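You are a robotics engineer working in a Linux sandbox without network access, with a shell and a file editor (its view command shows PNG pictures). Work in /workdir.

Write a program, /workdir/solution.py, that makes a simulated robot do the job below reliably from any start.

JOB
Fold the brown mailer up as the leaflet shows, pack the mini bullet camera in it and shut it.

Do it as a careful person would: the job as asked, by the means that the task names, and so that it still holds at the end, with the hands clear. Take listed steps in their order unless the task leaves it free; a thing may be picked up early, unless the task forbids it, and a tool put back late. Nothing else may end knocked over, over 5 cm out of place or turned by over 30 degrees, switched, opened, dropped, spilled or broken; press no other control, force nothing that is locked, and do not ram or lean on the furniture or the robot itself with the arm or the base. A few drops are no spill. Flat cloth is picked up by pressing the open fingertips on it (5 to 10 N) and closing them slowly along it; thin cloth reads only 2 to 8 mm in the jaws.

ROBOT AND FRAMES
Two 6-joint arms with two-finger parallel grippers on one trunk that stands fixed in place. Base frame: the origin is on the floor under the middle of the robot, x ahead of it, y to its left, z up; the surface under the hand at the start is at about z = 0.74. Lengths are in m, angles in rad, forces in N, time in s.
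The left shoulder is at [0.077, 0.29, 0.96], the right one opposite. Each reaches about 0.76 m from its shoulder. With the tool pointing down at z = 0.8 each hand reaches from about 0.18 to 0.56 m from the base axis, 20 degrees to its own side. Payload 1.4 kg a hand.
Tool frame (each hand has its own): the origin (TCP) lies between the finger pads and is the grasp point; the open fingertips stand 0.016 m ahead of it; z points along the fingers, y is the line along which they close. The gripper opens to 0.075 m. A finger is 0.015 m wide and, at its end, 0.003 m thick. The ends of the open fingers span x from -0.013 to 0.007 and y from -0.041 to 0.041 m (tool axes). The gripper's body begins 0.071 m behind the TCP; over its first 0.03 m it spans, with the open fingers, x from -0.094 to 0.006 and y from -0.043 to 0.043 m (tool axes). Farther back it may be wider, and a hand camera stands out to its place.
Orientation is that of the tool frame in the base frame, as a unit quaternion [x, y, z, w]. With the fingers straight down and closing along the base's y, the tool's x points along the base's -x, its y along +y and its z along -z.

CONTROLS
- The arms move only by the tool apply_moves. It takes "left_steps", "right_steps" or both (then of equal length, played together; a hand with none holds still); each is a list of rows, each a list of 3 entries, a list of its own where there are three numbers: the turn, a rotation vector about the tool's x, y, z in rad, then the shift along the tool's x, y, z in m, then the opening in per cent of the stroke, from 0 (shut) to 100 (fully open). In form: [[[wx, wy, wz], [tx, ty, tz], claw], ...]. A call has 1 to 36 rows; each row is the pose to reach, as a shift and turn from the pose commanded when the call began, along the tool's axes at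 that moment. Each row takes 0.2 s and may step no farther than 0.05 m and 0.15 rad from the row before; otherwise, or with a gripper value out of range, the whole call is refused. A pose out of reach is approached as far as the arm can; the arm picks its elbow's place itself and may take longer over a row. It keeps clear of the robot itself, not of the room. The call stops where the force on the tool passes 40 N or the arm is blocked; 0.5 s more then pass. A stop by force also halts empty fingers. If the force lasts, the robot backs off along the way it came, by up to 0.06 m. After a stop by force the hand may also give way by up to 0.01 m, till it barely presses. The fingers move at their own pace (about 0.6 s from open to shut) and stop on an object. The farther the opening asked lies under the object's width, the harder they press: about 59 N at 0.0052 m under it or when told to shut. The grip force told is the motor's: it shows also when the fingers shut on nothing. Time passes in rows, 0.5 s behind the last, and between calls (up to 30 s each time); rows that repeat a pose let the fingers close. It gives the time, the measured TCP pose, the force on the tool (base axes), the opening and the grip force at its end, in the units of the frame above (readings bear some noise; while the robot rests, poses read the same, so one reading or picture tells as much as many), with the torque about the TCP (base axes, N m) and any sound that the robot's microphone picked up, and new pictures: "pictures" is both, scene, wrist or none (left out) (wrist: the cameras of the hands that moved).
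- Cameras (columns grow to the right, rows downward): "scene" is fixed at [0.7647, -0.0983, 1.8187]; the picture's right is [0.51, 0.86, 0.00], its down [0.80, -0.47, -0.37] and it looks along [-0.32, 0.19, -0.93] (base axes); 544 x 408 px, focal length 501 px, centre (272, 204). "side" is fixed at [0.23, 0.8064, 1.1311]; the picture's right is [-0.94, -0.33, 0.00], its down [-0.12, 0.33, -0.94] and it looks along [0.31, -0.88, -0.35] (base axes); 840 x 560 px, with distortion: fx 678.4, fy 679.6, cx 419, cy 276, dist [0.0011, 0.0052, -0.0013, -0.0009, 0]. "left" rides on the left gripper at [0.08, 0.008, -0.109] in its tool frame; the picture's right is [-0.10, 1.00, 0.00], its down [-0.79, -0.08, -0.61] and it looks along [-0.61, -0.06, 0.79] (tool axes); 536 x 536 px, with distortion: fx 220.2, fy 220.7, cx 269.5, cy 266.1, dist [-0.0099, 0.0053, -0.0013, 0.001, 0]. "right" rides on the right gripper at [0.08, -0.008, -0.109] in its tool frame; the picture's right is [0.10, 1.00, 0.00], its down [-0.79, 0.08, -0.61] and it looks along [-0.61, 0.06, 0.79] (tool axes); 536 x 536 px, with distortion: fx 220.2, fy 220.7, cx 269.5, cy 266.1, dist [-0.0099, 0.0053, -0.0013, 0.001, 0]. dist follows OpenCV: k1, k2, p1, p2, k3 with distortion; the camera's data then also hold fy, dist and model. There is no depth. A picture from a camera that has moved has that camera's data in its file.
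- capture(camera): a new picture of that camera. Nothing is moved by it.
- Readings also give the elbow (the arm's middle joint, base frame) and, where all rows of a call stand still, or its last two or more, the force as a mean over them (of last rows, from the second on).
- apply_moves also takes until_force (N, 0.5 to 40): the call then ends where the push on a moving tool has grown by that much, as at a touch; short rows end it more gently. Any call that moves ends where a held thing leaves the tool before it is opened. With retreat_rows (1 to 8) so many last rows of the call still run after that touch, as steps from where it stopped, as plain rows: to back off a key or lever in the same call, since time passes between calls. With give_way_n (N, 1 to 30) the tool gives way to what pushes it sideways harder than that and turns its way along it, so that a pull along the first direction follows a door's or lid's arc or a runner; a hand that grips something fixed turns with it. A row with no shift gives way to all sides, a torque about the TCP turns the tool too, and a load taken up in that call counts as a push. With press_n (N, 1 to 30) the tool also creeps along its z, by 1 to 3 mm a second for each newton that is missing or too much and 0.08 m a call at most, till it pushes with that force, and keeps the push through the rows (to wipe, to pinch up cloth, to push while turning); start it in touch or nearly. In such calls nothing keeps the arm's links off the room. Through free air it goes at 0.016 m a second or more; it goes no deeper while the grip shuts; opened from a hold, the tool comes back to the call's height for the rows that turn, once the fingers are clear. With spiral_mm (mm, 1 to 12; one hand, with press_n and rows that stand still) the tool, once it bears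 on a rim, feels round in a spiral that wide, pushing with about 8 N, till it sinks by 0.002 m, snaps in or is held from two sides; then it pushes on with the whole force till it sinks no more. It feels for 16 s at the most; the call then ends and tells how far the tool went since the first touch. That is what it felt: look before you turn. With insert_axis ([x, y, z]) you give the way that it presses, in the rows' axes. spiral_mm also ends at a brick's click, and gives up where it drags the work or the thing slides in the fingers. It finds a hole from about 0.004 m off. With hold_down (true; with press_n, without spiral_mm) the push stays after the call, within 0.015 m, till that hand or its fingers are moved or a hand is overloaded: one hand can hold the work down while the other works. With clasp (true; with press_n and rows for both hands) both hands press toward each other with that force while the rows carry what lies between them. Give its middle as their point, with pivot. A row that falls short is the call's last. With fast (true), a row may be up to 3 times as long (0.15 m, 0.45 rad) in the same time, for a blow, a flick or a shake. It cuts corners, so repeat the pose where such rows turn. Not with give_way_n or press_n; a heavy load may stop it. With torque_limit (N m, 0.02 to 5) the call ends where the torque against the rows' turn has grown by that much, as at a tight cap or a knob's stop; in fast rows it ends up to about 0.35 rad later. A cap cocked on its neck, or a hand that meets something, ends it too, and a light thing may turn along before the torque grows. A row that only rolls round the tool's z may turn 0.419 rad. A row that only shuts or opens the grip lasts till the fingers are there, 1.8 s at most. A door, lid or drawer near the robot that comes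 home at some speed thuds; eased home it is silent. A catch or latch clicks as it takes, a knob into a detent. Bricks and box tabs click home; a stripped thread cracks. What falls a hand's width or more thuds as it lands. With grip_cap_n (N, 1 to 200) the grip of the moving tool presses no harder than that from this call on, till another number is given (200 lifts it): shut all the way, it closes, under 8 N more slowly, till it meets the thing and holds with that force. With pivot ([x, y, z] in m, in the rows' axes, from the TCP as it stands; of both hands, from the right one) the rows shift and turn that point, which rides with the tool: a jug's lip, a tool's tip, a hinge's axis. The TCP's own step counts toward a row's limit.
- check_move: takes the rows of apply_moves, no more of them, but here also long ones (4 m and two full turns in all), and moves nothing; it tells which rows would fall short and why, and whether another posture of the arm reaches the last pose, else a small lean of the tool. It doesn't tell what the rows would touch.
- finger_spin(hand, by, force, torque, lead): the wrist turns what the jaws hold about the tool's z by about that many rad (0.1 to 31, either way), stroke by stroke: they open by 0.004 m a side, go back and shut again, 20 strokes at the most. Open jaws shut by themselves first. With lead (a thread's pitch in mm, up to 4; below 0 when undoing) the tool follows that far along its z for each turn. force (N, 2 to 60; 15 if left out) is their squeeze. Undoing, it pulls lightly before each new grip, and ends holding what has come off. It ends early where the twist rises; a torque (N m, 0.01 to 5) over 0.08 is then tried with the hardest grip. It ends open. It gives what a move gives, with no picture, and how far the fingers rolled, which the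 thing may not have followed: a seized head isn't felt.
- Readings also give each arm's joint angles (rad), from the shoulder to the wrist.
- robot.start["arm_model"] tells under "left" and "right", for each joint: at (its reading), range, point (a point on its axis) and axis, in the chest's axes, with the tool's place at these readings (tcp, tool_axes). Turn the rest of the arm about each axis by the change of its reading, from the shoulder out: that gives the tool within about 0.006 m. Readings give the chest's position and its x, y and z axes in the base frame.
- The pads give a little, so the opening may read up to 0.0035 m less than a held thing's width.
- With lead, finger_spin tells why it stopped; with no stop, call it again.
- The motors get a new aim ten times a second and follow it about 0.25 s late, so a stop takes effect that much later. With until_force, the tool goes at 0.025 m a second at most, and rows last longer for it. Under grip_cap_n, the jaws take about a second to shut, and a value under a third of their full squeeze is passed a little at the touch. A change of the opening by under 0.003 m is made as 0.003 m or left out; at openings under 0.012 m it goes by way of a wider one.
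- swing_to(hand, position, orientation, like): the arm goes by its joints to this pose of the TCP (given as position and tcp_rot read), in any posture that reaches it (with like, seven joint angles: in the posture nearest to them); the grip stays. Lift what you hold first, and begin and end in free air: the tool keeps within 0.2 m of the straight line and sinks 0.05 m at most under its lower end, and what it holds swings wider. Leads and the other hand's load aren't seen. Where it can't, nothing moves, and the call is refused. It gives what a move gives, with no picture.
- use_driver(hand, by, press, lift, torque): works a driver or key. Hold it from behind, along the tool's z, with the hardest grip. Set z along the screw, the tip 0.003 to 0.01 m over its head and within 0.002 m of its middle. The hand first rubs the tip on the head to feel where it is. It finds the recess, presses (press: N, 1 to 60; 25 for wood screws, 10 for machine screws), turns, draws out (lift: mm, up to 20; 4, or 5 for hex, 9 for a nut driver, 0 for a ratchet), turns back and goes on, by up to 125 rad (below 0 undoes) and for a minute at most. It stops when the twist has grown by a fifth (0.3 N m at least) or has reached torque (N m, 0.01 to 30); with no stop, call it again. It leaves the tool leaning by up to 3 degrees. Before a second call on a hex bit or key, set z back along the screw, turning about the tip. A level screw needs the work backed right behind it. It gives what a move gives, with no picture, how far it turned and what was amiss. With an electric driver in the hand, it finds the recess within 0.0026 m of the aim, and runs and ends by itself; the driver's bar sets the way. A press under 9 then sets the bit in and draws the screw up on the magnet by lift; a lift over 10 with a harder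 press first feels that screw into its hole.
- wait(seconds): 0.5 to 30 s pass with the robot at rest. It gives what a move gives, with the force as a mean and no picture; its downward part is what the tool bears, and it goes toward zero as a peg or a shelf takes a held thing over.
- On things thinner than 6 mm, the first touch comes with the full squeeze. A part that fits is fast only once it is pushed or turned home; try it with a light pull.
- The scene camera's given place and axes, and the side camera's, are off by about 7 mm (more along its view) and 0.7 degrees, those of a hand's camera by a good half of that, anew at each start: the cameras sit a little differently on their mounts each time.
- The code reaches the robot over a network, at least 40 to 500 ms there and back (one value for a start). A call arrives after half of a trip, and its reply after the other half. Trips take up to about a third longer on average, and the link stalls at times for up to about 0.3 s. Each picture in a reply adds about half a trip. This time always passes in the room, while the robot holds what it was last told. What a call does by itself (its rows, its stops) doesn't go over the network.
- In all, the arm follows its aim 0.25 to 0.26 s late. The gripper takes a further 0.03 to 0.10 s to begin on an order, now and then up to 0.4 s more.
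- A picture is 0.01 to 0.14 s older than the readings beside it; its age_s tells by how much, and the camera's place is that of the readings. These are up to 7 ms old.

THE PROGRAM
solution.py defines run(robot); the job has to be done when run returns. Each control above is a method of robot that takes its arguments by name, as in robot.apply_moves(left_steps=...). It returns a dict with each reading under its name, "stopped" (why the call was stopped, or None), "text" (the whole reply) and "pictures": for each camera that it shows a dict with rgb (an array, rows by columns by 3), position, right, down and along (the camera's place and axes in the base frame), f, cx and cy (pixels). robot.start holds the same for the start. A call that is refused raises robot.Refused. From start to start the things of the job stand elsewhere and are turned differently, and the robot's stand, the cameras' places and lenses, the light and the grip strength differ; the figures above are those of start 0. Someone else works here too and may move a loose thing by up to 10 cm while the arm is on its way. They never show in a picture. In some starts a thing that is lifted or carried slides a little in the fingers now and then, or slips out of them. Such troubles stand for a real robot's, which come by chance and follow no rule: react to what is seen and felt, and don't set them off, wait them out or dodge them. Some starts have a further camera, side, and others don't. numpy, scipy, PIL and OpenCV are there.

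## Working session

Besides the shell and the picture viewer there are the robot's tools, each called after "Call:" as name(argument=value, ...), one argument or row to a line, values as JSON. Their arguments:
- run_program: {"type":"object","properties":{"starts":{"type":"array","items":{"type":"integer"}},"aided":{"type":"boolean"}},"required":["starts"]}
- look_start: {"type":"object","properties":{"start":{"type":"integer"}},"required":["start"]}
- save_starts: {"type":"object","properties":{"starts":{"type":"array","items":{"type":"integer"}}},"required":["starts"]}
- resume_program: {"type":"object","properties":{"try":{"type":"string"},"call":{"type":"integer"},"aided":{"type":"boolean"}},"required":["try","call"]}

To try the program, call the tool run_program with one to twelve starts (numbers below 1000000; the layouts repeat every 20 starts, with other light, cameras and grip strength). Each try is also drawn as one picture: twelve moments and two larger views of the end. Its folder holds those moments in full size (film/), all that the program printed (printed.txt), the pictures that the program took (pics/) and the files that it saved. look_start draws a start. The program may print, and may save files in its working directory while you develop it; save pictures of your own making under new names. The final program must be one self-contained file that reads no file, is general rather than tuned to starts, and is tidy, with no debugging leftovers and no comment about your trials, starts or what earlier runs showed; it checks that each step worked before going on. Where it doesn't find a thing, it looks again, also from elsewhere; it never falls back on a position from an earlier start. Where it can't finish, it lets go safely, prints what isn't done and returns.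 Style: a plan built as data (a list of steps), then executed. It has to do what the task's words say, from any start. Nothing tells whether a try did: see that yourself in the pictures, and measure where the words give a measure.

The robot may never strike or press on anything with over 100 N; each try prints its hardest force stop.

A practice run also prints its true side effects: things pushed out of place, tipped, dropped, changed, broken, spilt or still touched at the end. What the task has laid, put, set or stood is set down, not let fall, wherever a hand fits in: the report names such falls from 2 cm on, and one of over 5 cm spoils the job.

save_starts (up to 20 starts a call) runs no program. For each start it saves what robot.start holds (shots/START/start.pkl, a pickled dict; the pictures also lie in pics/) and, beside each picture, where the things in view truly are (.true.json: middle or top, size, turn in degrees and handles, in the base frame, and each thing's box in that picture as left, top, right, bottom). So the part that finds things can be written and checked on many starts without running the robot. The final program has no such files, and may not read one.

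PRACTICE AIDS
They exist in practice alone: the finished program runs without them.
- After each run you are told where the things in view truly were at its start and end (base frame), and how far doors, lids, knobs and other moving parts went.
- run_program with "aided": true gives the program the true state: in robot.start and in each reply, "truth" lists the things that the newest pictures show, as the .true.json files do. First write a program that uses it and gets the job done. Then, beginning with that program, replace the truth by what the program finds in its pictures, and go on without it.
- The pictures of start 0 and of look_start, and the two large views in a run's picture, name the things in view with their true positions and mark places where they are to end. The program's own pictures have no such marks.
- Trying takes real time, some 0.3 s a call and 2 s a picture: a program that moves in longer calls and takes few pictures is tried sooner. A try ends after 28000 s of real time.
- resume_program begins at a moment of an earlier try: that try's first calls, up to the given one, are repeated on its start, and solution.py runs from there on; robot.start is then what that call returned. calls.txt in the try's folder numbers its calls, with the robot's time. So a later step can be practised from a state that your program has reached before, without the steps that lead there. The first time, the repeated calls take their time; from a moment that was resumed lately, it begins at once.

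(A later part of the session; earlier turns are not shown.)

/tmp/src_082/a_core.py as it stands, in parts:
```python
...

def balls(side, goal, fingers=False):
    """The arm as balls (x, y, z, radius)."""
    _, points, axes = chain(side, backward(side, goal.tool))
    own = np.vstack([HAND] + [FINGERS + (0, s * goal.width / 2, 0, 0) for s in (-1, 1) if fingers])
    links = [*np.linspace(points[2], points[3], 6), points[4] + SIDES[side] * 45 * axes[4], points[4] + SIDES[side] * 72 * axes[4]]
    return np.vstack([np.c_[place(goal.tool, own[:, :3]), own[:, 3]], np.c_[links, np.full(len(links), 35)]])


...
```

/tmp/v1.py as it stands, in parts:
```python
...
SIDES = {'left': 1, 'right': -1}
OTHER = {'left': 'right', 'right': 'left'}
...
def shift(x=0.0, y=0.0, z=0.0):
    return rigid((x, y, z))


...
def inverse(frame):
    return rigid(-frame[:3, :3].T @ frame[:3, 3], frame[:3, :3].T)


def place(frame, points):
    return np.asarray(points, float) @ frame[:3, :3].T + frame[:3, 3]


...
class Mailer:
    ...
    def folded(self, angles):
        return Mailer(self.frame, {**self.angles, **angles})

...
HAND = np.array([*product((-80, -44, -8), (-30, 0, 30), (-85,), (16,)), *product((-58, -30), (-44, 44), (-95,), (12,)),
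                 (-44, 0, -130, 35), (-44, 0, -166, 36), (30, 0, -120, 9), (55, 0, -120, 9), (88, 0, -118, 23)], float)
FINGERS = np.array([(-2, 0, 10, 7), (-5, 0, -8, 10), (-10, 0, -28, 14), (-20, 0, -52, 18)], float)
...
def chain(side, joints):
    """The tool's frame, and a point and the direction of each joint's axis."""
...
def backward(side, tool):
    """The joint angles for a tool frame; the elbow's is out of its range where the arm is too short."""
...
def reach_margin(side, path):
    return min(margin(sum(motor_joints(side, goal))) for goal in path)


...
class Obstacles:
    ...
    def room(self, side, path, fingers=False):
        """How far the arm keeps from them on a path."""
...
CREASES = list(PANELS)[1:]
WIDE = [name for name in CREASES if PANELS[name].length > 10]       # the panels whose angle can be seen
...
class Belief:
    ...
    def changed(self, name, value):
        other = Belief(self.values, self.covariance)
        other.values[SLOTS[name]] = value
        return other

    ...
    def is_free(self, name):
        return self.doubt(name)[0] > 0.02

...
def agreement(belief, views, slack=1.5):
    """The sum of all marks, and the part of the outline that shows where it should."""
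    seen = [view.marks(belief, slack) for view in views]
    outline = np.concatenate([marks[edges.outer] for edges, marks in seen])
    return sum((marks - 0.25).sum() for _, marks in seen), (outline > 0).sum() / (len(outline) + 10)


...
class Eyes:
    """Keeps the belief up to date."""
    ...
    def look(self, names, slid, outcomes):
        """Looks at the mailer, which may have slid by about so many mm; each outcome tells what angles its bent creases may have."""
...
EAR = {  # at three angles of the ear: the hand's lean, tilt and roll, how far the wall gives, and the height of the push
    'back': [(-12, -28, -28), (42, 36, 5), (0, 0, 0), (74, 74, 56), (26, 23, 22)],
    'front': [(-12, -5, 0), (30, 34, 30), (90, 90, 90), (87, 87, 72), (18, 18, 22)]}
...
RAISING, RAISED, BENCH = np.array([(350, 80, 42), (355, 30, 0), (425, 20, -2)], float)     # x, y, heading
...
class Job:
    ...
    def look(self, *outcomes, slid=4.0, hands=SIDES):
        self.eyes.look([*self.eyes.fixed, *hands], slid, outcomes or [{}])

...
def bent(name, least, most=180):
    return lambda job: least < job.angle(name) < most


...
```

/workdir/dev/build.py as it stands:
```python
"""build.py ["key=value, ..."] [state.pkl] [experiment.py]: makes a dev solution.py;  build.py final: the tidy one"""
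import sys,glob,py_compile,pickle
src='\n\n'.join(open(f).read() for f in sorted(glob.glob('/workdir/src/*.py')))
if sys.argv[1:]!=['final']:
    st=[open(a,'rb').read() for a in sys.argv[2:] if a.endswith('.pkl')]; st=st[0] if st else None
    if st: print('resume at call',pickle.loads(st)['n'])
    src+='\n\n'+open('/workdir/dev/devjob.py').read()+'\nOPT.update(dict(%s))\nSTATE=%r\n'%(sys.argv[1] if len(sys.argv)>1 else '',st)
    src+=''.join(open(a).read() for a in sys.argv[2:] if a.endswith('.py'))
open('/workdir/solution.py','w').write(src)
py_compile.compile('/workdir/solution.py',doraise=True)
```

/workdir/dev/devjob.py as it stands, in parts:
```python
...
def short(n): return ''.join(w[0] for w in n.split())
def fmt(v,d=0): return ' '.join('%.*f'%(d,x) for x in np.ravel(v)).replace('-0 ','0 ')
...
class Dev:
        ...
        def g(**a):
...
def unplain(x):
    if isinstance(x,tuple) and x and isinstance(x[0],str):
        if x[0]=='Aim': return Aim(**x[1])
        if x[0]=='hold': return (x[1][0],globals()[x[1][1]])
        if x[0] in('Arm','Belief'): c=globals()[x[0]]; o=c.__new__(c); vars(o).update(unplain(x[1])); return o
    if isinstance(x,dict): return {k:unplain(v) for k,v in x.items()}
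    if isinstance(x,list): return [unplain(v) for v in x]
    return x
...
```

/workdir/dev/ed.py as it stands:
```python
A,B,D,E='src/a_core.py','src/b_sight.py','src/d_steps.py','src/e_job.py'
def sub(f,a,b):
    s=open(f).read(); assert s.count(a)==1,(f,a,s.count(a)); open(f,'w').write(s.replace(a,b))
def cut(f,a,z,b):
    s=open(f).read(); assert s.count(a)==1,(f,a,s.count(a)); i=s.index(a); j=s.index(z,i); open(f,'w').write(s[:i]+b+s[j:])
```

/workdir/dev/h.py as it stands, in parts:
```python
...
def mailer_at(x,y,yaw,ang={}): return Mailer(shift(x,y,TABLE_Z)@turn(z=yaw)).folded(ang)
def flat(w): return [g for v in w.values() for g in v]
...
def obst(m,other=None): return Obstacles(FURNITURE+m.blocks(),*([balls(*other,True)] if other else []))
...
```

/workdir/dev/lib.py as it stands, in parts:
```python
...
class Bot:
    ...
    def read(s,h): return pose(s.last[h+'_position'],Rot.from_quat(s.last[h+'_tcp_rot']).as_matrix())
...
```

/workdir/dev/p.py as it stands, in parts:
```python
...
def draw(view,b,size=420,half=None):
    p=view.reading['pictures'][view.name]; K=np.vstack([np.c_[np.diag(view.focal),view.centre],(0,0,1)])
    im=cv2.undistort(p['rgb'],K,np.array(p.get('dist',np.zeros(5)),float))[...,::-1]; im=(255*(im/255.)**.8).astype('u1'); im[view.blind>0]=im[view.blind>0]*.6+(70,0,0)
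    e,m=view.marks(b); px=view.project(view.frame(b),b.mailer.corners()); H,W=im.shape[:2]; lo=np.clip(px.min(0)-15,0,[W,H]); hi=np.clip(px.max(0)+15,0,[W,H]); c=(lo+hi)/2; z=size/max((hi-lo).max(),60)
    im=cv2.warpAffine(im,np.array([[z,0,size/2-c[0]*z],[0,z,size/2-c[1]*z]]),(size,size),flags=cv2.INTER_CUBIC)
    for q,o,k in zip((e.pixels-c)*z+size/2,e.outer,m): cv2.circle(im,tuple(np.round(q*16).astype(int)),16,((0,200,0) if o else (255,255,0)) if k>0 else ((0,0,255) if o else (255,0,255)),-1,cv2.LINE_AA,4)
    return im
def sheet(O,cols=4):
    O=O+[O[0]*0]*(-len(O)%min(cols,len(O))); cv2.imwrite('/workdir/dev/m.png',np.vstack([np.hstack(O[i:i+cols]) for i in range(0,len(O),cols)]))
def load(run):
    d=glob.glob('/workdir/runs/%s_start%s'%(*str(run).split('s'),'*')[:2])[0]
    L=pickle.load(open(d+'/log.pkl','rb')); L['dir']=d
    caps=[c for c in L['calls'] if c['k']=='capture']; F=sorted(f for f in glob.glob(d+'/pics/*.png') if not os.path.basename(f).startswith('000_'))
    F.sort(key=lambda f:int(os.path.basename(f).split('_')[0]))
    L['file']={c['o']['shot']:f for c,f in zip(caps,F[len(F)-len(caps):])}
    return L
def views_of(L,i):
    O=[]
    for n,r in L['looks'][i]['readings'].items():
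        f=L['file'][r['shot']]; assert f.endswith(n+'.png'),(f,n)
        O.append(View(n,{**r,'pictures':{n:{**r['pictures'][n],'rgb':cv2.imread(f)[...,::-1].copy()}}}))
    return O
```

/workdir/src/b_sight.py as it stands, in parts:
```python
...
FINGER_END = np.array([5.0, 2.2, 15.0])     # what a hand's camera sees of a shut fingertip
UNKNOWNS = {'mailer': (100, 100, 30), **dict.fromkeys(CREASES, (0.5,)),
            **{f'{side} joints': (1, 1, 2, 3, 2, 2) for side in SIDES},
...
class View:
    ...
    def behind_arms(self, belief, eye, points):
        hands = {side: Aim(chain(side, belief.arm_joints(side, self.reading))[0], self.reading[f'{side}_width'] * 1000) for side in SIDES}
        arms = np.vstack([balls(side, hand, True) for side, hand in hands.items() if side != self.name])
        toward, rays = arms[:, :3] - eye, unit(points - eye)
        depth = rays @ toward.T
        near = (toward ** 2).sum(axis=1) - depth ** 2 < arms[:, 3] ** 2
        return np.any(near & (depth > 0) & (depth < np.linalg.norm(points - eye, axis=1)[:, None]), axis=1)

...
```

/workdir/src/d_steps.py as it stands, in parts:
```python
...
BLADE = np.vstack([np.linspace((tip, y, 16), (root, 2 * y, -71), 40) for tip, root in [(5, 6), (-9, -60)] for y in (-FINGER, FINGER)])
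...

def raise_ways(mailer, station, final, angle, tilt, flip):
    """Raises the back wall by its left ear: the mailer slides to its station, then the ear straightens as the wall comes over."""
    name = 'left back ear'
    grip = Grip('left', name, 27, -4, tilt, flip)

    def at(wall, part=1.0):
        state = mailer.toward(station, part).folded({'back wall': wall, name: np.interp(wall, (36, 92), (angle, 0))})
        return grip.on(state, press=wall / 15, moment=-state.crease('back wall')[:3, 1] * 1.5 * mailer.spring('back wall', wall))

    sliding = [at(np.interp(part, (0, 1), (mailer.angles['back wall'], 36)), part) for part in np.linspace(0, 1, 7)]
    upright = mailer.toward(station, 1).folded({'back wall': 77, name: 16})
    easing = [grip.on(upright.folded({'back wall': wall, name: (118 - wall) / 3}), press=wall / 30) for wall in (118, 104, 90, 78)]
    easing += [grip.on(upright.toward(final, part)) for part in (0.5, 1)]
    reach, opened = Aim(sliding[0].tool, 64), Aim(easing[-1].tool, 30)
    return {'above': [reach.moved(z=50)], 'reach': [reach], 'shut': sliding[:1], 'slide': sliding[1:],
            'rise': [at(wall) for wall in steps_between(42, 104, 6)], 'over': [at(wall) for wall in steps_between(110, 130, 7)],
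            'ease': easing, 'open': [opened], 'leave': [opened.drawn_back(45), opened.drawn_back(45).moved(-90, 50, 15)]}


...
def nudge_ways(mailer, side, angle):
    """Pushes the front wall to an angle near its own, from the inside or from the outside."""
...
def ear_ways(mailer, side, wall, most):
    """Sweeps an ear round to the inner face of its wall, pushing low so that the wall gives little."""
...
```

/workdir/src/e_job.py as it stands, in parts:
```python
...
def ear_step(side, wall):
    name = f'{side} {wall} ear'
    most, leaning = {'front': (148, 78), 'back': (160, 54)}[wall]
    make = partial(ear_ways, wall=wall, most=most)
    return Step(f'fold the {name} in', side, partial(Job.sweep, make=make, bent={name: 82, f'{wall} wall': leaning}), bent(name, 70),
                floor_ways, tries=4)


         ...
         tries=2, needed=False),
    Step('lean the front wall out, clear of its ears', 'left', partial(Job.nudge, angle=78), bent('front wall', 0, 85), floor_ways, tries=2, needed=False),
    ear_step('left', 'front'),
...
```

```bash
cd /workdir
sed 's/ ERR[^]]*\]/]/g' runs/097_start111/dev.txt | head -40; ls runs/097_start111/pics | grep png | tr '\n' ' '; cat dev/t3.py
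```

```text
S9 #251 fold the left front ear in
  L0 #257 ssl q0.92 0s | fw=70 bw=61 lfe=-9 lbe=21 llw=-4 rfe=-9 @450 9 0 | d -11 6 1 rwt-4 
    #259 l tip -104 157 64 err -1 0 -1 F 1 1 -1 w0 g14 |  @450 9 0
    #261 l tip -76 123 11 err 0 -1 -1 F -3 0 1 w0 g14 | fw=74 lfe=-7 @450 9 0
    #263 l tip -50 124 21 err 3 -2 1 F -3 0 0 w0 g14 | fw=88 lfe=14 @450 9 0
    #265 l tip -43 122 20 err 0 -2 0 F -4 1 -0 w0 g14 | fw=92 lfe=25 @450 9 0
    #267 l tip -40 120 19 err -7 1 -2 F -5 3 1 w0 g14 | fw=94 lfe=33 @450 9 0
    #269 l tip -42 118 19 err -17 8 -3 F -7 6 4 w0 g14 |  @450 9 0
    #271 l tip -43 118 20 err -22 20 -5 F -6 8 4 w0 g13 |  @450 9 0
    #273 l tip -45 119 21 err -23 33 -7 F -3 11 6 w0 g14 |  @450 9 0
    #275 l tip -44 112 22 err -17 38 -8 F -2 9 7 w0 g14 | fw=89 lfe=101 @450 7 0
    #277 l tip -47 72 26 err -10 9 -4 F 0 1 1 w0 g13 | fw=75 lfe=149 @450 7 0
    #279 l tip -42 63 29 err -4 0 -1 F 0 1 -0 w0 g14 |  @450 7 0
    #281 l tip -39 62 29 err -2 0 -0 F -3 1 1 w0 g14 | lfe=146 @450 7 0
    #283 l tip -23 81 27 err 0 -1 -2 F 1 -1 0 w0 g14 | lfe=113 @450 7 0
    #285 l tip -25 120 20 err -2 1 -3 F 1 0 1 w0 g14 | lfe=84 @450 7 0
    #287 l tip -27 153 71 err 0 1 -2 F 0 0 -1 w0 g14 |  @450 7 0
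  L1 #291 sslr q0.87 1s |  @450 7 0 | d -11 6 1 lfe+3 rwt-3 
END []
    #293 l tip -26 155 71 err 0 0 -0 F -1 0 -0 w20 g0 |  @450 7 0
    #295 l tip -27 167 93 err 1 1 -1 F 0 1 -1 w20 g0 |  @450 7 0
    #297 l tip -30 179 121 err -1 -1 -3 F 0 -1 -1 w20 g0 |  @450 7 0
    #305 r tip 15 -59 96 err 0 -1 -3 F 0 0 -1 w0 g35 |  @450 7 0
    #307 r tip 15 -58 95 err -1 0 -1 F -2 -2 -0 w20 g0 |  @450 7 0
    #309 r tip 15 -68 117 err 0 0 -2 F 0 0 -1 w20 g0 |  @450 7 0
    #311 r tip 16 -81 146 err 0 -1 -4 F -1 0 -2 w20 g0 |  @450 7 0
290_right.png 294_scene.png 295_side.png 296_left.png 298_scene.png 300_scene.png 302_scene.png 304_scene.png 306_scene.png 308_scene.png 310_scene.png 312_scene.png 314_scene.png 316_scene.png 318_scene.png 320_scene.png 322_scene.png 324_scene.png 326_scene.png 327_scene.png 328_side.png 329_left.png 330_right.png 332_scene.png 334_scene.png 336_scene.png 344_scene.png 346_scene.png 348_scene.png 350_scene.png exec(open('/workdir/dev/p.py').read())
import re
for d in sorted(glob.glob('/workdir/runs/08[4-9]_start*')+glob.glob('/workdir/runs/09[0-6]_start*')):
    if not os.path.exists(d+'/log.pkl'): continue
    L=pickle.load(open(d+'/log.pkl','rb'))['looks']; L=[l for l in L if 'before' in l and l['truth']]; o=[]
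    for a,l in zip(L,L[1:]):
        for n in ('left front ear','right front ear','left back ear','right back ear'):
            if l['bent'][0].get(n)==82:
                w=n.split()[1]+' wall'; dm=l['truth']['mailer']-a['truth']['mailer']; e=unplain(l['after'])[n][0]
                if 'front' in n or l['truth'][n][0]<78 or abs(e-l['truth'][n][0])>10:
                    o.append('%s %.0f>%.0f w%.0f>%.0f%s%s'%(short(n),a['truth'][n][0],l['truth'][n][0],a['truth'][w][0],l['truth'][w][0],' d'+fmt(dm) if np.abs(dm).max()>3 else '',' EST%.0f'%e if abs(e-l['truth'][n][0])>10 else ''))
    if o: print(d.split('/')[-1].replace('_start','s'),' | '.join(o))
```

```bash
cd /workdir && sed 's/ ERR[^]]*\]/]/g' runs/098_start111/dev.txt | head -20; python3 dev/t3.py | cut -c1-150 | tail -26; ls runs/098_start111/pics | grep png | tr '\n' ' '
```

```text
S9 #251 fold the left front ear in
  L0 #257 ssl q0.92 0s | fw=70 bw=61 lfe=-9 lbe=21 llw=-4 rfe=-9 @450 9 0 | d -11 6 1 rwt-4 
    #259 l tip -103 156 60 err -1 0 -2 F 1 0 0 w0 g14 |  @450 9 0
    #261 l tip -77 123 7 err -2 -1 -1 F -2 0 1 w0 g14 | fw=73 lfe=-6 @450 9 0
    #263 l tip -49 124 14 err 4 -2 2 F -4 0 0 w0 g14 | fw=89 lfe=15 @450 9 0
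    #265 l tip -44 123 14 err -1 -1 -0 F -5 0 1 w0 g14 | fw=93 lfe=22 @450 9 0
    #267 l tip -42 121 14 err -9 2 -2 F -6 2 1 w0 g14 | fw=95 lfe=29 @450 9 0
    #269 l tip -43 119 15 err -18 8 -4 F -6 5 4 w0 g14 | fw=98 low=-2 lwt=2 @450 9 0
    #271 l tip -44 118 16 err -23 20 -7 F -7 7 4 w0 g14 |  @450 9 0
    #273 l tip -49 111 19 err -27 25 -7 F -5 8 4 w0 g14 |  @450 9 0 z743
    #275 l tip -57 99 22 err -29 26 -7 F -2 8 2 w0 g14 |  @450 8 0
    #277 l tip -60 99 22 err -22 37 -8 F -2 10 5 w0 g15 | fw=95 low=-0 @451 8 0
    #279 l tip -63 92 22 err -26 29 -7 F -4 13 5 w0 g14 | fw=99 lfe=14 @447 3 2
    #281 l tip -53 31 35 err -15 -32 5 F -6 3 3 w0 g14 | fw=110 low=-3 @447 -1 4 z743
    #283 l tip -51 29 35 err -13 -33 6 F -5 2 2 w0 g14 |  @447 -1 4 z743
    #285 l tip -38 70 29 err -15 -12 1 F -1 -2 0 w0 g14 | fw=104 lfe=11 low=-1 @458 4 -3
    #287 l tip -31 113 20 err -7 -6 -1 F 2 -2 -1 w0 g14 | fw=96 lfe=14 @460 4 -4
    #289 l tip -29 150 69 err -2 -2 -1 F 2 0 -2 w0 g14 | fw=87 @460 4 -4
  L1 #293 sslr q0.90 2s |  @460 4 -4 | d -10 6 1 lfe+80 
END []
087s63 lfe -14>84 w69>74 | rfe -14>83 w74>77
087s65 lfe -10>81 w70>76 | rfe -10>86 w76>76
087s66 lfe -8>86 w70>74 | rfe -8>86 w74>77
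087s68 lfe -8>85 w69>74 | rfe -8>90 w75>77
087s69 lfe -8>81 w69>73 | rfe -8>87 w73>76
087s70 lfe -14>86 w71>76 | rfe -14>85 w76>79
091s62 lfe -13>84 w71>75 | rfe -13>86 w75>77
091s71 lfe -9>83 w70>76 | lbe 22>78 w63>52 | rfe -9>86 w76>78
091s72 lfe -22>84 w75>75 | rfe -23>88 w75>78
091s73 lfe -17>85 w71>75 | rfe -18>84 w75>79
091s74 lfe -25>84 w77>77 | rfe -25>83 w77>79
091s76 lfe -8>84 w69>74 | rfe -8>86 w74>77
091s77 lfe -10>83 w70>75 | rfe -10>85 w75>77
091s79 lfe -24>84 w76>76 | rfe -24>83 w76>78
091s80 lfe -16>86 w71>76 | rfe -16>85 w76>78
092s81 lfe -15>84 w71>76 | rfe -15>86 w76>78
092s83 lfe -27>85 w78>77 | rfe -27>84 w77>79
092s84 lfe -8>84 w69>72 | rfe -8>85 w72>75
092s85 lfe -10>84 w70>76 | lbe 24>78 w61>52 | rfe -10>83 w76>78
092s87 lfe -10>83 w70>74 | rfe -10>85 w74>77
092s89 lfe -14>83 w71>75 | lbe 23>78 w60>51 | rfe -14>86 w75>78
092s95 lfe -14>83 w70>76 | lbe 23>78 w64>52 | rfe -14>82 w76>76
092s98 lfe -13>86 w71>76 | rfe -14>83 w76>78
096s101 lfe -8>85 w69>76 | rfe -8>87 w76>77
096s111 lfe -9>60 w70>87 d-7 -16 8 | lfe 60>85 w87>76 | rfe -9>89 w76>76
096s113 lfe -11>84 w70>75 | rfe -11>85 w75>77
291_right.png 295_scene.png 296_side.png 297_left.png 299_scene.png 301_scene.png 303_scene.png 305_scene.png 307_scene.png 309_scene.png 311_scene.png 313_scene.png 315_scene.png 317_scene.png 319_scene.png 321_scene.png 323_scene.png 325_scene.png 327_scene.png 329_scene.png 330_scene.png 331_side.png 332_left.png 333_right.png 335_scene.png 337_scene.png 339_scene.png 348_scene.png 350_scene.png 352_scene.png 354_scene.png 
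```

```bash
cd /workdir
cat dev/h.py | head -20; cat > /tmp/a.py <<'E'
exec(open('/workdir/dev/p.py').read())
L=load('098s111'); i=len(L['looks'])-1; V=views_of(L,i); l=L['looks'][i]; b=unplain(l['after']); print(l['bent'],[v.name for v in V])
print({short(n):round(b[n][0]) for n in CREASES},l['truth']['left front ear'])
for e in (-10,0,8,14,20,30,45,60,75,84,94,105):
    c=b.changed('left front ear',e); print(e,[round(agreement(c,[v],3)[0]-agreement(b,[v],3)[0],1) for v in V])
sheet([draw(v,b,360) for v in V]+[draw(v,b.changed('left front ear',14),360) for v in V])
E
python3 /tmp/a.py
```

```text
"""Harness: loads src/*.py and the dev wrapper into one namespace."""
import os; os.environ['OMP_NUM_THREADS']=os.environ['OPENBLAS_NUM_THREADS']='1'
import sys,copy,pickle,glob,time,json,numpy as np
for _f in sorted(glob.glob('/workdir/src/*.py'))+['/workdir/dev/devjob.py']: exec(compile(open(_f).read(),_f,'exec'),globals())
LAY=[(401,100,10),(338,140,-38),(272,145,-11),(380,175,27),(336,168,12),(297,50,-5),(384,150,22),(422,157,32),(282,57,-18),(405,43,27),(301,111,16),(365,201,10),(325,133,-12),(249,291,-17),(415,76,-34),(379,108,-35),(341,141,-12),(399,140,35),(321,131,30),(349,166,5)]
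def mailer_at(x,y,yaw,ang={}): return Mailer(shift(x,y,TABLE_Z)@turn(z=yaw)).folded(ang)
def flat(w): return [g for v in w.values() for g in v]
def rank(side,make,around,n=3,**ch):
    R=[]
    for v in product(*ch.values()):
        p=flat(make(**dict(zip(ch,v)))); m,r=reach_margin(side,p),around.room(side,p); R.append((round(float(min(m/.15,r/15)),1),round(float(m),2),round(r),v))
    return sorted(R,key=lambda r:-r[0])[:n]
BOX={'front wall':88,'back wall':90,**{f'{h} {n}':90 for h in SIDES for n in('front ear','back ear','outer wall','wall top','inner wall')}}
def obst(m,other=None): return Obstacles(FURNITURE+m.blocks(),*([balls(*other,True)] if other else []))
def nearest(side,path,m,other=None,skip=()):
    R=[]
    for i,g in enumerate(path):
        B=balls(side,g)
        for n,(F,lo,hi) in zip(['table','stand']+list(PANELS),FURNITURE+m.blocks()):
            if n in skip: continue
({'left front ear': 82, 'front wall': 78},) ['scene', 'side', 'left', 'right']
{'fw': 87, 'bw': 61, 'l': -1, 'tf': 0, 'lfe': 94, 'lbe': 21, 'low': 0, 'lwt': 0, 'liw': 1, 'llw': -4, 'rfe': -9, 'rbe': -1, 'row': 1, 'rwt': -3, 'riw': 2, 'rlw': 0} [13.5]
-10 [np.float32(2.7), np.float32(-0.0), np.float32(-7.5), np.float32(-31.8)]
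0 [np.float32(5.0), np.float32(1.4), np.float32(1.0), np.float32(-23.0)]
8 [np.float32(3.9), np.float32(5.4), np.float32(6.2), np.float32(-22.3)]
14 [np.float32(3.5), np.float32(5.4), np.float32(6.1), np.float32(-18.8)]
20 [np.float32(2.9), np.float32(5.1), np.float32(5.6), np.float32(-15.8)]
30 [np.float32(0.9), np.float32(-1.3), np.float32(-1.4), np.float32(-10.5)]
45 [np.float32(-0.6), np.float32(-2.6), np.float32(-1.2), np.float32(-5.3)]
60 [np.float32(-1.5), np.float32(-2.3), np.float32(-1.1), np.float32(-3.0)]
75 [np.float32(-2.8), np.float32(-1.5), np.float32(0.3), np.float32(-1.8)]
84 [np.float32(-0.9), np.float32(-0.9), np.float32(-0.2), np.float32(-1.5)]
94 [np.float32(0.0), np.float32(0.0), np.float32(0.0), np.float32(0.0)]
105 [np.float32(0.1), np.float32(1.6), np.float32(-0.0), np.float32(-1.7)]
```

View /workdir/dev/m.png

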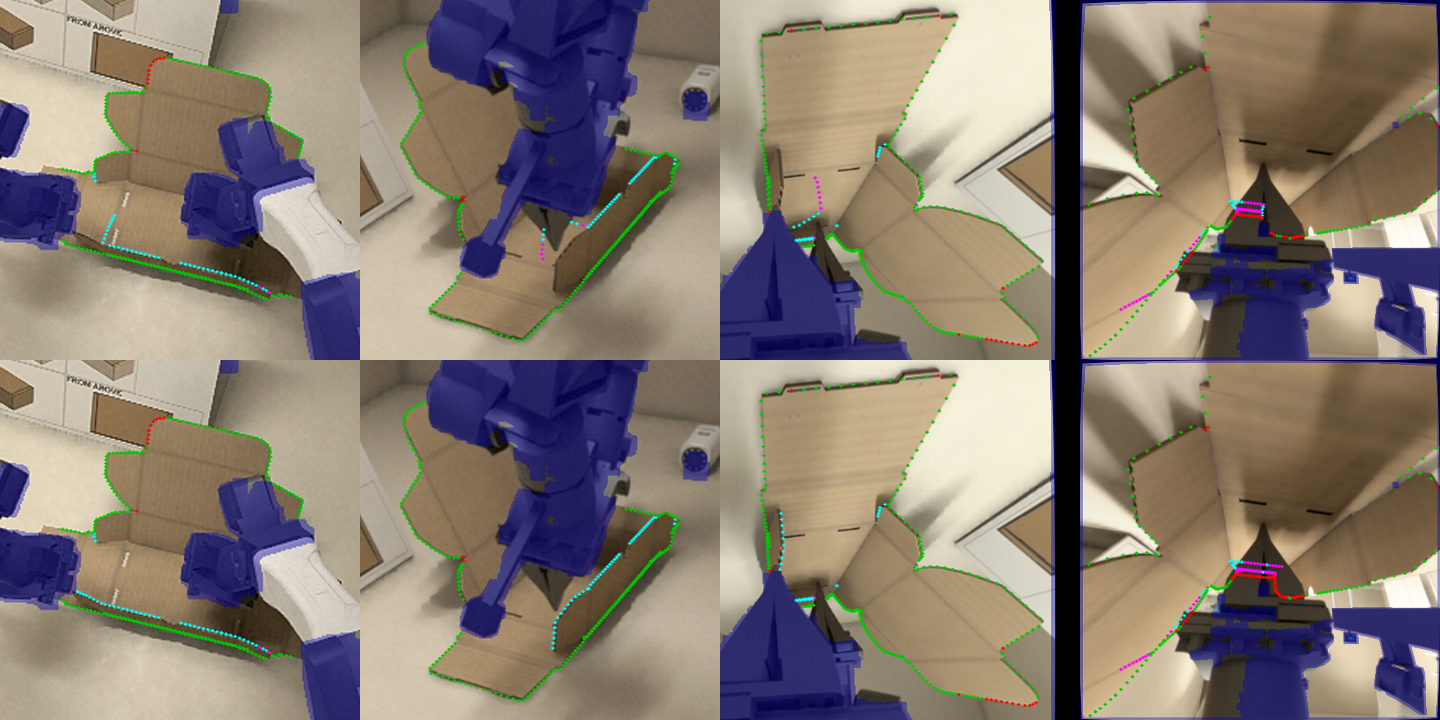

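```bash
cd /workdir && cat dev/reg.py; cp -r src /tmp/src_before
```

```text
"""reg.py runs... : replays the looks that follow a bend with the present code; prints the larger errors"""
exec(open('/workdir/dev/p.py').read())
from multiprocessing import Pool
def one(run):
    L=load(run); out=[]; E=[]
    for i,l in enumerate(L['looks']):
        if 'before' not in l or not l['truth'] or not any(l['bent']): continue
        V=views_of(L,i); b=unplain(l['before']); T=l['truth']
        if os.environ.get('NOSIDE'): V=[v for v in V if v.name!='side']
        for s in SIDES:
            if T.get(f'{s} wall top',[0])[0]>80.5 and T[f'{s} outer wall'][0]>85:
                for n,a in LOCKED.items(): b.lock(n.format(s),a)
        e=Eyes.__new__(Eyes); e.belief=b; e.take=lambda n:V
        try: e.look([],l['slid'],l['bent'])
        except Trouble: out.append('L%d unclear'%i); continue
        err={n:e.belief[n][0]-T[n][0] for n in WIDE if n in l['fresh'] and e.belief.is_free(n)}; E+=[min(abs(x),30) for n,x in err.items() if 'inner' not in n]
        bad={n:x for n,x in err.items() if abs(x)>(7 if 'inner' not in n else 15)}
        if bad: out.append('L%d '%i+' '.join('%s=%.0f%+.0f'%(short(n),T[n][0],x) for n,x in bad.items()))
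    return run,np.mean(E),out
if __name__=='__main__':
    for r,m,o in Pool(2).map(one,sys.argv[1:],1): print(r,'%.2f'%m,' | '.join(o))
```

```bash
cd /workdir && python3 - <<'E'
exec(open('/workdir/dev/ed.py').read())
sub(B,"""        arms = np.vstack([balls(side, hand, True) for side, hand in hands.items() if side != self.name])
""","""        arms = np.vstack([balls(side, hand, True) if side != self.name else jaws(hand) for side, hand in hands.items()])
""")
sub(A,'''def balls(side, goal, fingers=False):
    """The arm as balls (x, y, z, radius)."""
    _, points, axes = chain(side, backward(side, goal.tool))
    own = np.vstack([HAND] + [FINGERS + (0, s * goal.width / 2, 0, 0) for s in (-1, 1) if fingers])
    links = [*np.linspace(points[2], points[3], 6), points[4] + SIDES[side] * 45 * axes[4], points[4] + SIDES[side] * 72 * axes[4]]
    return np.vstack([np.c_[place(goal.tool, own[:, :3]), own[:, 3]], np.c_[links, np.full(len(links), 35)]])
''','''def jaws(goal):
    """The two fingers as balls (x, y, z, radius)."""
    return np.vstack([np.c_[place(goal.tool @ shift(y=s * goal.width / 2), FINGERS[:, :3]), FINGERS[:, 3]] for s in (-1, 1)])


def balls(side, goal, fingers=False):
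    """The arm as balls."""
    _, points, axes = chain(side, backward(side, goal.tool))
    links = [*np.linspace(points[2], points[3], 6), points[4] + SIDES[side] * 45 * axes[4], points[4] + SIDES[side] * 72 * axes[4]]
    return np.vstack([np.c_[place(goal.tool, HAND[:, :3]), HAND[:, 3]], np.c_[links, np.full(len(links), 35)]] + [jaws(goal)] * fingers)
''')
E
cat > dev/reg2.py <<'E'
"""reg2.py runs... : replays ALL looks; compares errors with those logged"""
exec(open('/workdir/dev/p.py').read())
from multiprocessing import Pool
def one(run):
    L=load(run); out=[]; E=[]; E0=[]; P=[]; Q=[]
    for i,l in enumerate(L['looks']):
        if 'before' not in l or not l['truth']: continue
        V=views_of(L,i); b=unplain(l['before']); T=l['truth']; old=unplain(l['after'])
        if os.environ.get('NOSIDE'): V=[v for v in V if v.name!='side']
        e=Eyes.__new__(Eyes); e.belief=b; e.take=lambda n:V
        try: e.look([],l['slid'],l['bent'])
        except Trouble: out.append('L%d unclear'%i); continue
        N=[n for n in WIDE if n in l['fresh'] and e.belief.is_free(n) and 'inner' not in n]
        err={n:(e.belief[n][0]-T[n][0],old[n][0]-T[n][0]) for n in N}; E+=[min(abs(x[0]),30) for x in err.values()]; E0+=[min(abs(x[1]),30) for x in err.values()]
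        d=e.belief['mailer']-old['mailer']; P.append(np.abs(d)); Q.append(agreement(e.belief,V)[1])
        bad={n:x for n,x in err.items() if abs(abs(x[0])-abs(x[1]))>6}
        if bad or np.abs(d).max()>2.5: out.append('L%d '%i+' '.join('%s=%.0f%+.0f(%+.0f)'%(short(n),T[n][0],*x) for n,x in bad.items())+(' d'+fmt(d) if np.abs(d).max()>2.5 else ''))
    return run,np.mean(E),np.mean(E0),np.mean(P,0),np.mean(Q),min(Q),out
if __name__=='__main__':
    for r,m,m0,p,q,q0,o in Pool(2).map(one,sys.argv[1:],1): print(r,'%.2f (%.2f)'%(m,m0),fmt(p,2),'q%.2f/%.2f'%(q,q0),' | '.join(o))
E
python3 /tmp/a.py | tail -12; time python3 dev/reg2.py 098s111 096s111 096s113 096s101 092s81 092s83 092s89 092s95
```

```text
-10 [np.float32(2.7), np.float32(-0.0), np.float32(-7.8), np.float32(-19.5)]
0 [np.float32(5.0), np.float32(1.4), np.float32(1.0), np.float32(-10.6)]
8 [np.float32(3.9), np.float32(5.4), np.float32(5.9), np.float32(-5.6)]
14 [np.float32(3.5), np.float32(5.4), np.float32(5.9), np.float32(-3.0)]
20 [np.float32(2.9), np.float32(5.1), np.float32(5.1), np.float32(-2.0)]
30 [np.float32(0.9), np.float32(-1.3), np.float32(-1.6), np.float32(-1.4)]
45 [np.float32(-0.6), np.float32(-2.6), np.float32(-1.2), np.float32(-1.1)]
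60 [np.float32(-1.5), np.float32(-2.3), np.float32(-1.1), np.float32(-0.4)]
75 [np.float32(-2.8), np.float32(-1.5), np.float32(0.3), np.float32(0.0)]
84 [np.float32(-0.9), np.float32(-0.9), np.float32(-0.2), np.float32(0.0)]
94 [np.float32(0.0), np.float32(0.0), np.float32(0.0), np.float32(0.0)]
105 [np.float32(0.1), np.float32(1.6), np.float32(-0.0), np.float32(-0.0)]
098s111 0.60 (2.24) 0.02 0.05 0.01 q0.91/0.91 L1 lfe=14+1(+80)
096s111 0.73 (0.73) 0.08 0.06 0.01 q0.95/0.88 
096s113 0.82 (0.81) 0.06 0.09 0.02 q0.93/0.86 
096s101 0.74 (0.73) 0.04 0.07 0.01 q0.92/0.82 L44 bw=82+0(+7) lbe=90-7(+0)
092s81 0.78 (0.78) 0.04 0.05 0.01 q0.94/0.84 L48 bw=82+1(+7)
092s83 0.97 (0.98) 0.05 0.08 0.01 q0.96/0.89 L44 bw=83+0(+7) lbe=90-7(+0)
092s89 1.27 (1.29) 0.08 0.07 0.02 q0.95/0.82 L58 bw=82+0(+7) lbe=90-7(+0) | L93 tf=128-20(+4) | L94 tf=99-2(-10) | L96 l=91+1(-9) | L98 l=91+1(-9) | L100 l=91+0(-16) | L102 l=91+1(-9)
092s95 1.21 (1.21) 0.08 0.07 0.03 q0.93/0.83 L40 bw=82-0(+7) lbe=90-8(+0) | L71 tf=129-17(+3) | L72 l=90-5(-41) tf=89-4(-21) | L75 tf=90+47(-8)
real	3m0.311s
user	5m32.461s
sys	0m1.671s
```

```bash
cd /workdir && cp -r src /tmp/src_after && cp /tmp/src_before/a_core.py /tmp/src_before/b_sight.py src/ && python3 dev/reg2.py 092s89 092s95; cp /tmp/src_after/*.py src/
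```

```text
092s89 1.26 (1.29) 0.07 0.07 0.02 q0.94/0.80 L58 bw=82+0(+7) lbe=90-7(+0) | L96 l=91+1(-9) | L98 l=91+1(-9) | L100 l=91-0(-16) | L102 l=91-0(-9)
092s95 1.19 (1.21) 0.07 0.08 0.02 q0.92/0.81 L40 bw=82-0(+7) lbe=90-8(+0) | L72 l=90-5(-41) tf=89-4(-21) | L75 tf=90+47(-8)
```

```bash
cd /workdir && python3 - <<'E'
exec(open('/workdir/dev/ed.py').read())
sub(A,'''def jaws(goal):
    """The two fingers as balls (x, y, z, radius)."""
    return np.vstack([np.c_[place(goal.tool @ shift(y=s * goal.width / 2), FINGERS[:, :3]), FINGERS[:, 3]] for s in (-1, 1)])
''','''def jaws(goal, finger=FINGERS):
    """The two fingers as balls (x, y, z, radius)."""
    return np.vstack([np.c_[place(goal.tool, (finger[:, :3] + (0, goal.width / 2, 0)) * (1, s, 1)), finger[:, 3]] for s in (-1, 1)])
''')
sub(B,"else jaws(hand) for","else jaws(hand, FINGER_BACK) for")
sub(B,"UNKNOWNS = {'mailer'","FINGER_BACK = np.linspace((1, 1.5, 13, 4), (-4, 8, -55, 11), 12)       # and of the rest of a finger, as balls\nUNKNOWNS = {'mailer'")
E
python3 /tmp/a.py | sed -n '2p;5,7p'; python3 dev/reg2.py 098s111 092s89 092s95 092s83
```

```text
{'fw': 87, 'bw': 61, 'l': -1, 'tf': 0, 'lfe': 94, 'lbe': 21, 'low': 0, 'lwt': 0, 'liw': 1, 'llw': -4, 'rfe': -9, 'rbe': -1, 'row': 1, 'rwt': -3, 'riw': 2, 'rlw': 0} [13.5]
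8 [np.float32(3.9), np.float32(5.4), np.float32(5.8), np.float32(-0.8)]
14 [np.float32(3.5), np.float32(5.4), np.float32(5.8), np.float32(-0.7)]
20 [np.float32(2.9), np.float32(5.1), np.float32(5.0), np.float32(-0.7)]
098s111 0.61 (2.24) 0.03 0.05 0.01 q0.92/0.92 L1 lfe=14+1(+80)
092s89 1.26 (1.29) 0.07 0.06 0.02 q0.95/0.82 L58 bw=82+0(+7) lbe=90-7(+0) | L96 l=91+1(-9) | L98 l=91+1(-9) | L100 l=91-0(-16) | L102 l=91-0(-9)
092s95 1.18 (1.21) 0.06 0.08 0.02 q0.93/0.83 L40 bw=82-0(+7) lbe=90-8(+0) | L72 l=90-5(-41) tf=89-4(-21) | L75 tf=90+47(-8)
092s83 0.97 (0.98) 0.05 0.08 0.01 q0.96/0.89 L44 bw=83+0(+7) lbe=90-7(+0) | L76 l=90-0(-7)
```

```bash
cd /workdir && python3 - <<'E'
exec(open('/workdir/dev/ed.py').read())
sub(D,'''def raise_ways(''','''def backstop_ways(mailer, side):
    """Presses the floor just behind the front wall, so that the fingers also keep that wall from tipping in."""
    return floor_ways(mailer, side, u=-42, lean=-15)


def raise_ways(''')
sub(E,"most, leaning = {'front': (148, 78), 'back': (160, 54)}[wall]","most, leaning, hold = {'front': (148, 78, backstop_ways), 'back': (160, 54, floor_ways)}[wall]")
sub(E,""" bent(name, 70),
                floor_ways, tries=4)""",""" bent(name, 70),
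                hold, tries=4)""")
sub(E,"bent('front wall', 0, 85), floor_ways,","bent('front wall', 0, 85), backstop_ways,")
E
cat > /tmp/b.py <<'E'
exec(open('/workdir/dev/h.py').read())
for side in SIDES:
  o=OTHER[side]
  for hold in (floor_ways,backstop_ways):
    R=[]
    for d in [(0,0,0),*product((-25,25),(-25,25),(-7,7))]:
        m=mailer_at(*(BENCH+d),{'front wall':72,'back wall':60,'left front ear':-12 if side=='left' else 84,'right front ear':-12,'left back ear':20 if side=='left' else 80})
        h=hold(m,o); w=flat(ear_ways(m,side,'front',148))+(flat(nudge_ways(m.folded({'front wall':88}),side,73)) if side=='left' else [])
        R.append((reach_margin(o,flat(h)),Obstacles([],balls(o,h['land'][0],True)).room(side,w,True),obst(m).room(o,flat(h))))
    R=np.array(R); print(side,hold.__name__,'centre',fmt(R[0],2),'min',fmt(R.min(0),2))
m=mailer_at(*BENCH); g=backstop_ways(m,'right')['land'][0]; P=place(inverse(m.frame)@g.tool,BLADE); print(fmt(P[(P[:,2]>52)&(P[:,2]<60)].min(0)),fmt(P[(P[:,2]>52)&(P[:,2]<60)].max(0)))
E
python3 /tmp/b.py
```

```text
left floor_ways centre 0.85 14.06 36.33 min 0.64 14.06 36.33
left backstop_ways centre 0.81 8.74 17.59 min 0.64 -1.00 17.59
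right floor_ways centre 0.77 36.91 5.03 min 0.57 36.91 5.03
right backstop_ways centre 0.73 35.86 14.56 min 0.55 35.86 14.56
-63 -89 52 -50 -39 60
```

```bash
cd /workdir && python3 - <<'E'
exec(open('/workdir/dev/ed.py').read())
sub(E,"bent('front wall', 0, 85), backstop_ways,","bent('front wall', 0, 85), floor_ways,")
sub(D,"u=-42, lean=-15","u=-41, lean=-15")
E
sed -i "s/+(flat(nudge_ways.*$//" /tmp/b.py; python3 /tmp/b.py;  python3 dev/build.py "last=12,peek=(9,11),split=3,cams=('scene',)" runs/096_start111/state_9_251.pkl
```

```text
left floor_ways centre 0.85 36.91 36.33 min 0.64 36.91 36.33
left backstop_ways centre 0.81 35.76 17.12 min 0.64 35.76 17.12
right floor_ways centre 0.77 36.91 5.03 min 0.57 36.91 5.03
right backstop_ways centre 0.73 35.76 14.27 min 0.55 35.76 14.27
-62 -89 52 -49 -39 60
resume at call 251
```

Call:
resume_program(
  try="096_start111",
  call=251,
  aided=true,
)

```text
start 111: the program ran to its end; ended at 679 s after 205 calls; force stops 0; side effects: none; picture: runs/102_start111/film.png
truly, at the start (base frame, m): brown mailer middle [0.365, 0.201, 0.741], turned -80.0 degrees; mini bullet camera middle [0.477, -0.078, 0.761], turned -129.0 degrees; brown mailer inside top [0.369, 0.202, 0.743], turned -80.0 degrees; brown mailer front wall middle [0.283, 0.187, 0.741], turned to 0.0 degrees (shut 90.0, open 0.0); brown mailer left front ear middle [0.264, 0.299, 0.741], turned to -0.0 degrees (shut 90.0, open 0.0); brown mailer left outer wall middle [0.343, 0.322, 0.741], turned to -0.0 degrees (shut 90.0, open 0.0); brown mailer left wall top middle [0.337, 0.354, 0.741], turned to 0.0 degrees (shut 90.0, open 0.0); brown mailer back wall middle [0.447, 0.216, 0.741], turned to -0.0 degrees (shut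 90.0, open 0.0); brown mailer left back ear middle [0.425, 0.328, 0.741], turned to 0.0 degrees (shut 90.0, open 0.0); brown mailer left inner wall middle [0.332, 0.385, 0.741], turned to 0.0 degrees (shut 90.0, open 0.0); brown mailer right front ear middle [0.305, 0.075, 0.741], turned to -0.0 degrees (shut 90.0, open 0.0); brown mailer right outer wall middle [0.387, 0.081, 0.741], turned to -0.0 degrees (shut 90.0, open 0.0); brown mailer right back ear middle [0.465, 0.104, 0.741], turned to 0.0 degrees (shut 90.0, open 0.0); brown mailer right wall top middle [0.392, 0.049, 0.741], turned to 0.0 degrees (shut 90.0, open 0.0); brown mailer lid middle [0.527, 0.231, 0.741], turned to -0.0 degrees (shut 90.0, open 0.0); brown mailer left lid wing middle [0.509, 0.332, 0.741], turned to 0.0 degrees (shut 90.0, open 0.0)
truly, at the end (base frame, m): brown mailer middle [0.438, 0.018, 0.741], turned -92.0 degrees; mini bullet camera middle [0.419, -0.417, 0.761], turned -180.0 degrees; brown mailer inside top [0.442, 0.017, 0.743], turned -92.0 degrees; brown mailer left inner wall middle [0.446, 0.204, 0.742], turned to -0.0 degrees (shut 90.0, open 0.0); brown mailer left wall top middle [0.445, 0.172, 0.742], turned to 0.9 degrees (shut 90.0, open 0.0); brown mailer right inner wall middle [0.43, -0.169, 0.742], turned to -0.0 degrees (shut 90.0, open 0.0); brown mailer left front ear middle [0.401, 0.109, 0.776], turned to 90.9 degrees (shut 90.0, open 0.0); brown mailer left outer wall middle [0.443, 0.14, 0.742], turned to 0.0 degrees (shut 90.0, open 0.0); brown mailer right wall top middle [0.431, -0.137, 0.742], turned to -0.0 degrees (shut 90.0, open 0.0); brown mailer left back ear middle [0.492, 0.107, 0.778], turned to 85.9 degrees (shut 90.0, open 0.0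); brown mailer left lid wing middle [0.561, 0.116, 0.832], turned to -4.3 degrees (shut 90.0, open 0.0); brown mailer right outer wall middle [0.433, -0.105, 0.742], turned to 0.0 degrees (shut 90.0, open 0.0); brown mailer right front ear middle [0.393, -0.071, 0.776], turned to 88.8 degrees (shut 90.0, open 0.0); brown mailer right back ear middle [0.484, -0.075, 0.778], turned to 89.1 degrees (shut 90.0, open 0.0); brown mailer right lid wing middle [0.551, -0.091, 0.833], turned to 0.1 degrees (shut 90.0, open 0.0); brown mailer front wall middle [0.374, 0.02, 0.769], turned to 70.2 degrees (shut 90.0, open 0.0)
truly, parts that move: brown mailer front wall turns from 90 (shut) to 0 (open) degrees: 0 at the start, 0 to 70.2 on the way, 70.2 at the end; brown mailer left front ear turns from 90 (shut) to 0 (open) degrees: -0 at the start, -9 to 164.8 on the way, 90.9 at the end; brown mailer left outer wall turns from 90 (shut) to 0 (open) degrees: -0 at the start, -0 to -0 on the way, 0 at the end; brown mailer left wall top turns from 90 (shut) to 0 (open) degrees: 0 at the start, 0 to 1 on the way, 0.9 at the end; brown mailer back wall turns from 90 (shut) to 0 (open) degrees: -0 at the start, -0 to 61.3 on the way, 55.5 at the end; brown mailer left back ear turns from 90 (shut) to 0 (open) degrees: 0 at the start, 0 to 153.5 on the way, 85.9 at the end; brown mailer left inner wall turns from 90 (shut) to 0 (open) degrees: 0 at the start, 0 to 0 on the way, -0 at the end; brown mailer right front ear turns from 90 (shut) to 0 (open) degrees: -0 at the start, -9.1 to 155.9 on the way, 88.8 at the end
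left []
```

```bash
cd /workdir && sed 's/ ERR[^]]*\]/]/g' runs/102_start111/dev.txt | cut -c1-120
```

```text
S9 #251 fold the left front ear in
    #256 r tip 15 -59 96 err -1 2 -3 F 0 1 -1 w0 g35 | fw=70 bw=61 lfe=-9 lbe=21 llw=-4 rfe=-9 @450 9 0
  L0 #262 ssr q0.95 0s |  @450 9 0 | d -12 6 1  
    #264 r tip -47 -57 87 err -2 -2 -3 F 1 1 -1 w0 g35 |  @450 9 0
    #266 r tip -41 -46 14 err 0 -1 2 F 0 -2 3 w0 g35 | fw=67 @449 9 0
    #268 r tip -37 -42 8 err 4 3 11 F -2 -1 5 w0 g35 | fw=64 @452 11 -1
    #270 r tip -44 -46 2 err -3 -1 -3 F 2 2 18 w0 g34 |  @452 11 -1
  L1 #273 ssl q0.92 0s |  @452 11 -1 | d -12 6 1  
  L2 #281 ssl q0.92 0s |  @452 11 -1 | d -11 6 1  
    #283 l tip -107 157 60 err -2 1 -1 F 2 0 -1 w0 g8 |  @452 11 -1
    #285 l tip -82 123 7 err -2 0 -1 F -2 0 0 w0 g8 |  @452 11 -1
    #287 l tip -46 125 22 err 2 0 2 F -7 1 3 w0 g8 | fw=67 lfe=25 @458 5 -6
    #289 l tip -33 115 25 err 0 -4 4 F -4 1 1 w0 g8 | lfe=56 @459 5 -6
    #291 l tip -25 101 25 err -3 -3 1 F -4 2 1 w0 g8 | lfe=78 @459 5 -6
    #293 l tip -28 87 26 err -6 1 -2 F 0 3 -1 w0 g8 | lfe=110 @459 5 -6
    #295 l tip -34 67 29 err -2 0 -1 F -1 2 1 w0 g7 | lfe=150 @459 5 -6
    #297 l tip -40 64 29 err -3 1 -1 F 2 2 -0 w0 g8 | lfe=163 @459 5 -6
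    #299 l tip -39 63 28 err -2 0 -2 F 3 0 0 w0 g7 |  @459 5 -6
    #301 l tip -39 63 28 err -2 0 -1 F 3 0 -2 w0 g8 |  @459 5 -6
    #303 l tip -39 63 28 err -2 0 -1 F 3 0 -1 w0 g8 |  @459 5 -6
    #305 l tip -23 95 23 err -2 1 -4 F 1 -1 -1 w0 g8 | lfe=99 @459 5 -6
    #307 l tip -27 152 72 err 0 0 -1 F 0 -1 -2 w0 g8 | lfe=97 @459 5 -6
  L3 #311 sslr q0.86 2s |  @459 5 -6 | d -11 5 0  
S10 #311 fold the left back ear in
  L4 #318 ssr q0.94 0s | fw=70 @458 5 -7 | d -10 6 1  
  L5 #325 ssl q0.93 0s |  @459 5 -7 | d -11 6 1  
  L6 #329 ssl q0.93 0s |  @459 5 -7 | d -11 6 1  
  L7 #339 sslr q0.92 1s | bw=52 lbe=86 @459 5 -7 | d -11 6 1  
S11 #339 fold the right front ear in
    #344 r tip 12 -62 95 err -2 -1 -4 F -1 0 -1 w0 g35 |  @459 6 -7
  L8 #356 ssl q0.93 0s |  @459 6 -7 | d -10 5 1  
    #358 l tip -47 56 87 err -2 1 -2 F -4 2 0 w1 g0 |  @459 6 -7
    #360 l tip -41 46 13 err 0 1 2 F 1 0 2 w1 g0 | fw=68 @459 6 -7
    #362 l tip -36 44 7 err 5 -1 10 F -2 3 7 w0 g44 | fw=66 lfe=91 @462 5 -7
    #364 l tip -45 46 0 err -4 1 -3 F 0 0 19 w0 g44 |  @462 5 -7
  L9 #367 ssr q0.93 0s |  @462 5 -7 | d -11 5 1 lfe+6 
  L10 #374 ssr q0.90 0s |  @462 5 -7 | d -12 5 1 lfe+6 lbe+3 
    #376 r tip -105 -157 62 err -1 0 -1 F 1 -1 -1 w0 g0 |  @462 5 -7
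    #378 r tip -78 -122 13 err 0 1 3 F -1 -1 0 w0 g0 | rfe=-7 @462 5 -7
    #380 r tip -44 -121 25 err 3 5 5 F -5 -1 1 w0 g0 | fw=67 rfe=39 @465 8 -4
    #382 r tip -29 -113 25 err 3 6 4 F -3 -1 1 w0 g0 | rfe=64 @465 8 -4
    #384 r tip -23 -100 26 err 0 5 2 F -3 -2 -1 w0 g0 | rfe=81 @465 8 -4
    #386 r tip -25 -84 27 err -3 2 -1 F -2 -3 -1 w0 g0 | rfe=106 @465 8 -4
    #388 r tip -36 -68 29 err -5 0 -1 F -2 -3 0 w0 g0 | rfe=142 @465 8 -4
    #390 r tip -42 -64 28 err -4 -1 -2 F -2 -1 1 w0 g0 | rfe=156 @465 8 -4
    #392 r tip -40 -62 30 err -2 1 0 F 2 0 -1 w0 g0 |  @465 8 -4
    #394 r tip -39 -62 30 err -2 1 0 F 0 -1 -0 w0 g0 | rfe=154 @465 8 -4
    #396 r tip -23 -95 23 err -2 -1 -3 F 5 3 -2 w0 g0 | rfe=93 @465 8 -4
    #398 r tip -26 -152 72 err 1 0 -1 F 2 2 -2 w0 g0 | rfe=89 @465 8 -4
  L11 #402 sslr q0.92 1s |  @465 8 -4 | d -11 5 1 lfe+4 lbe+3 rfe+3 
S12 #402 fold the right back ear in
  L12 #408 ssl q0.94 3s | fw=70 @464 8 -4 | d -11 5 1  
  L13 #419 sslr q0.92 0s | bw=54 @438 18 -3 | d -11 5 1  
  L14 #423 ssl q0.95 0s |  @438 18 -3 | d -11 5 1  
  L15 #431 ssr q0.90 0s |  @438 18 -2 | d -11 4 0  
  L16 #436 ssr q0.92 0s |  @438 18 -2 | d -11 5 0  
  L17 #447 sslr q0.94 1s | rbe=89 @438 18 -2 | d -11 5 0  
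END []
```

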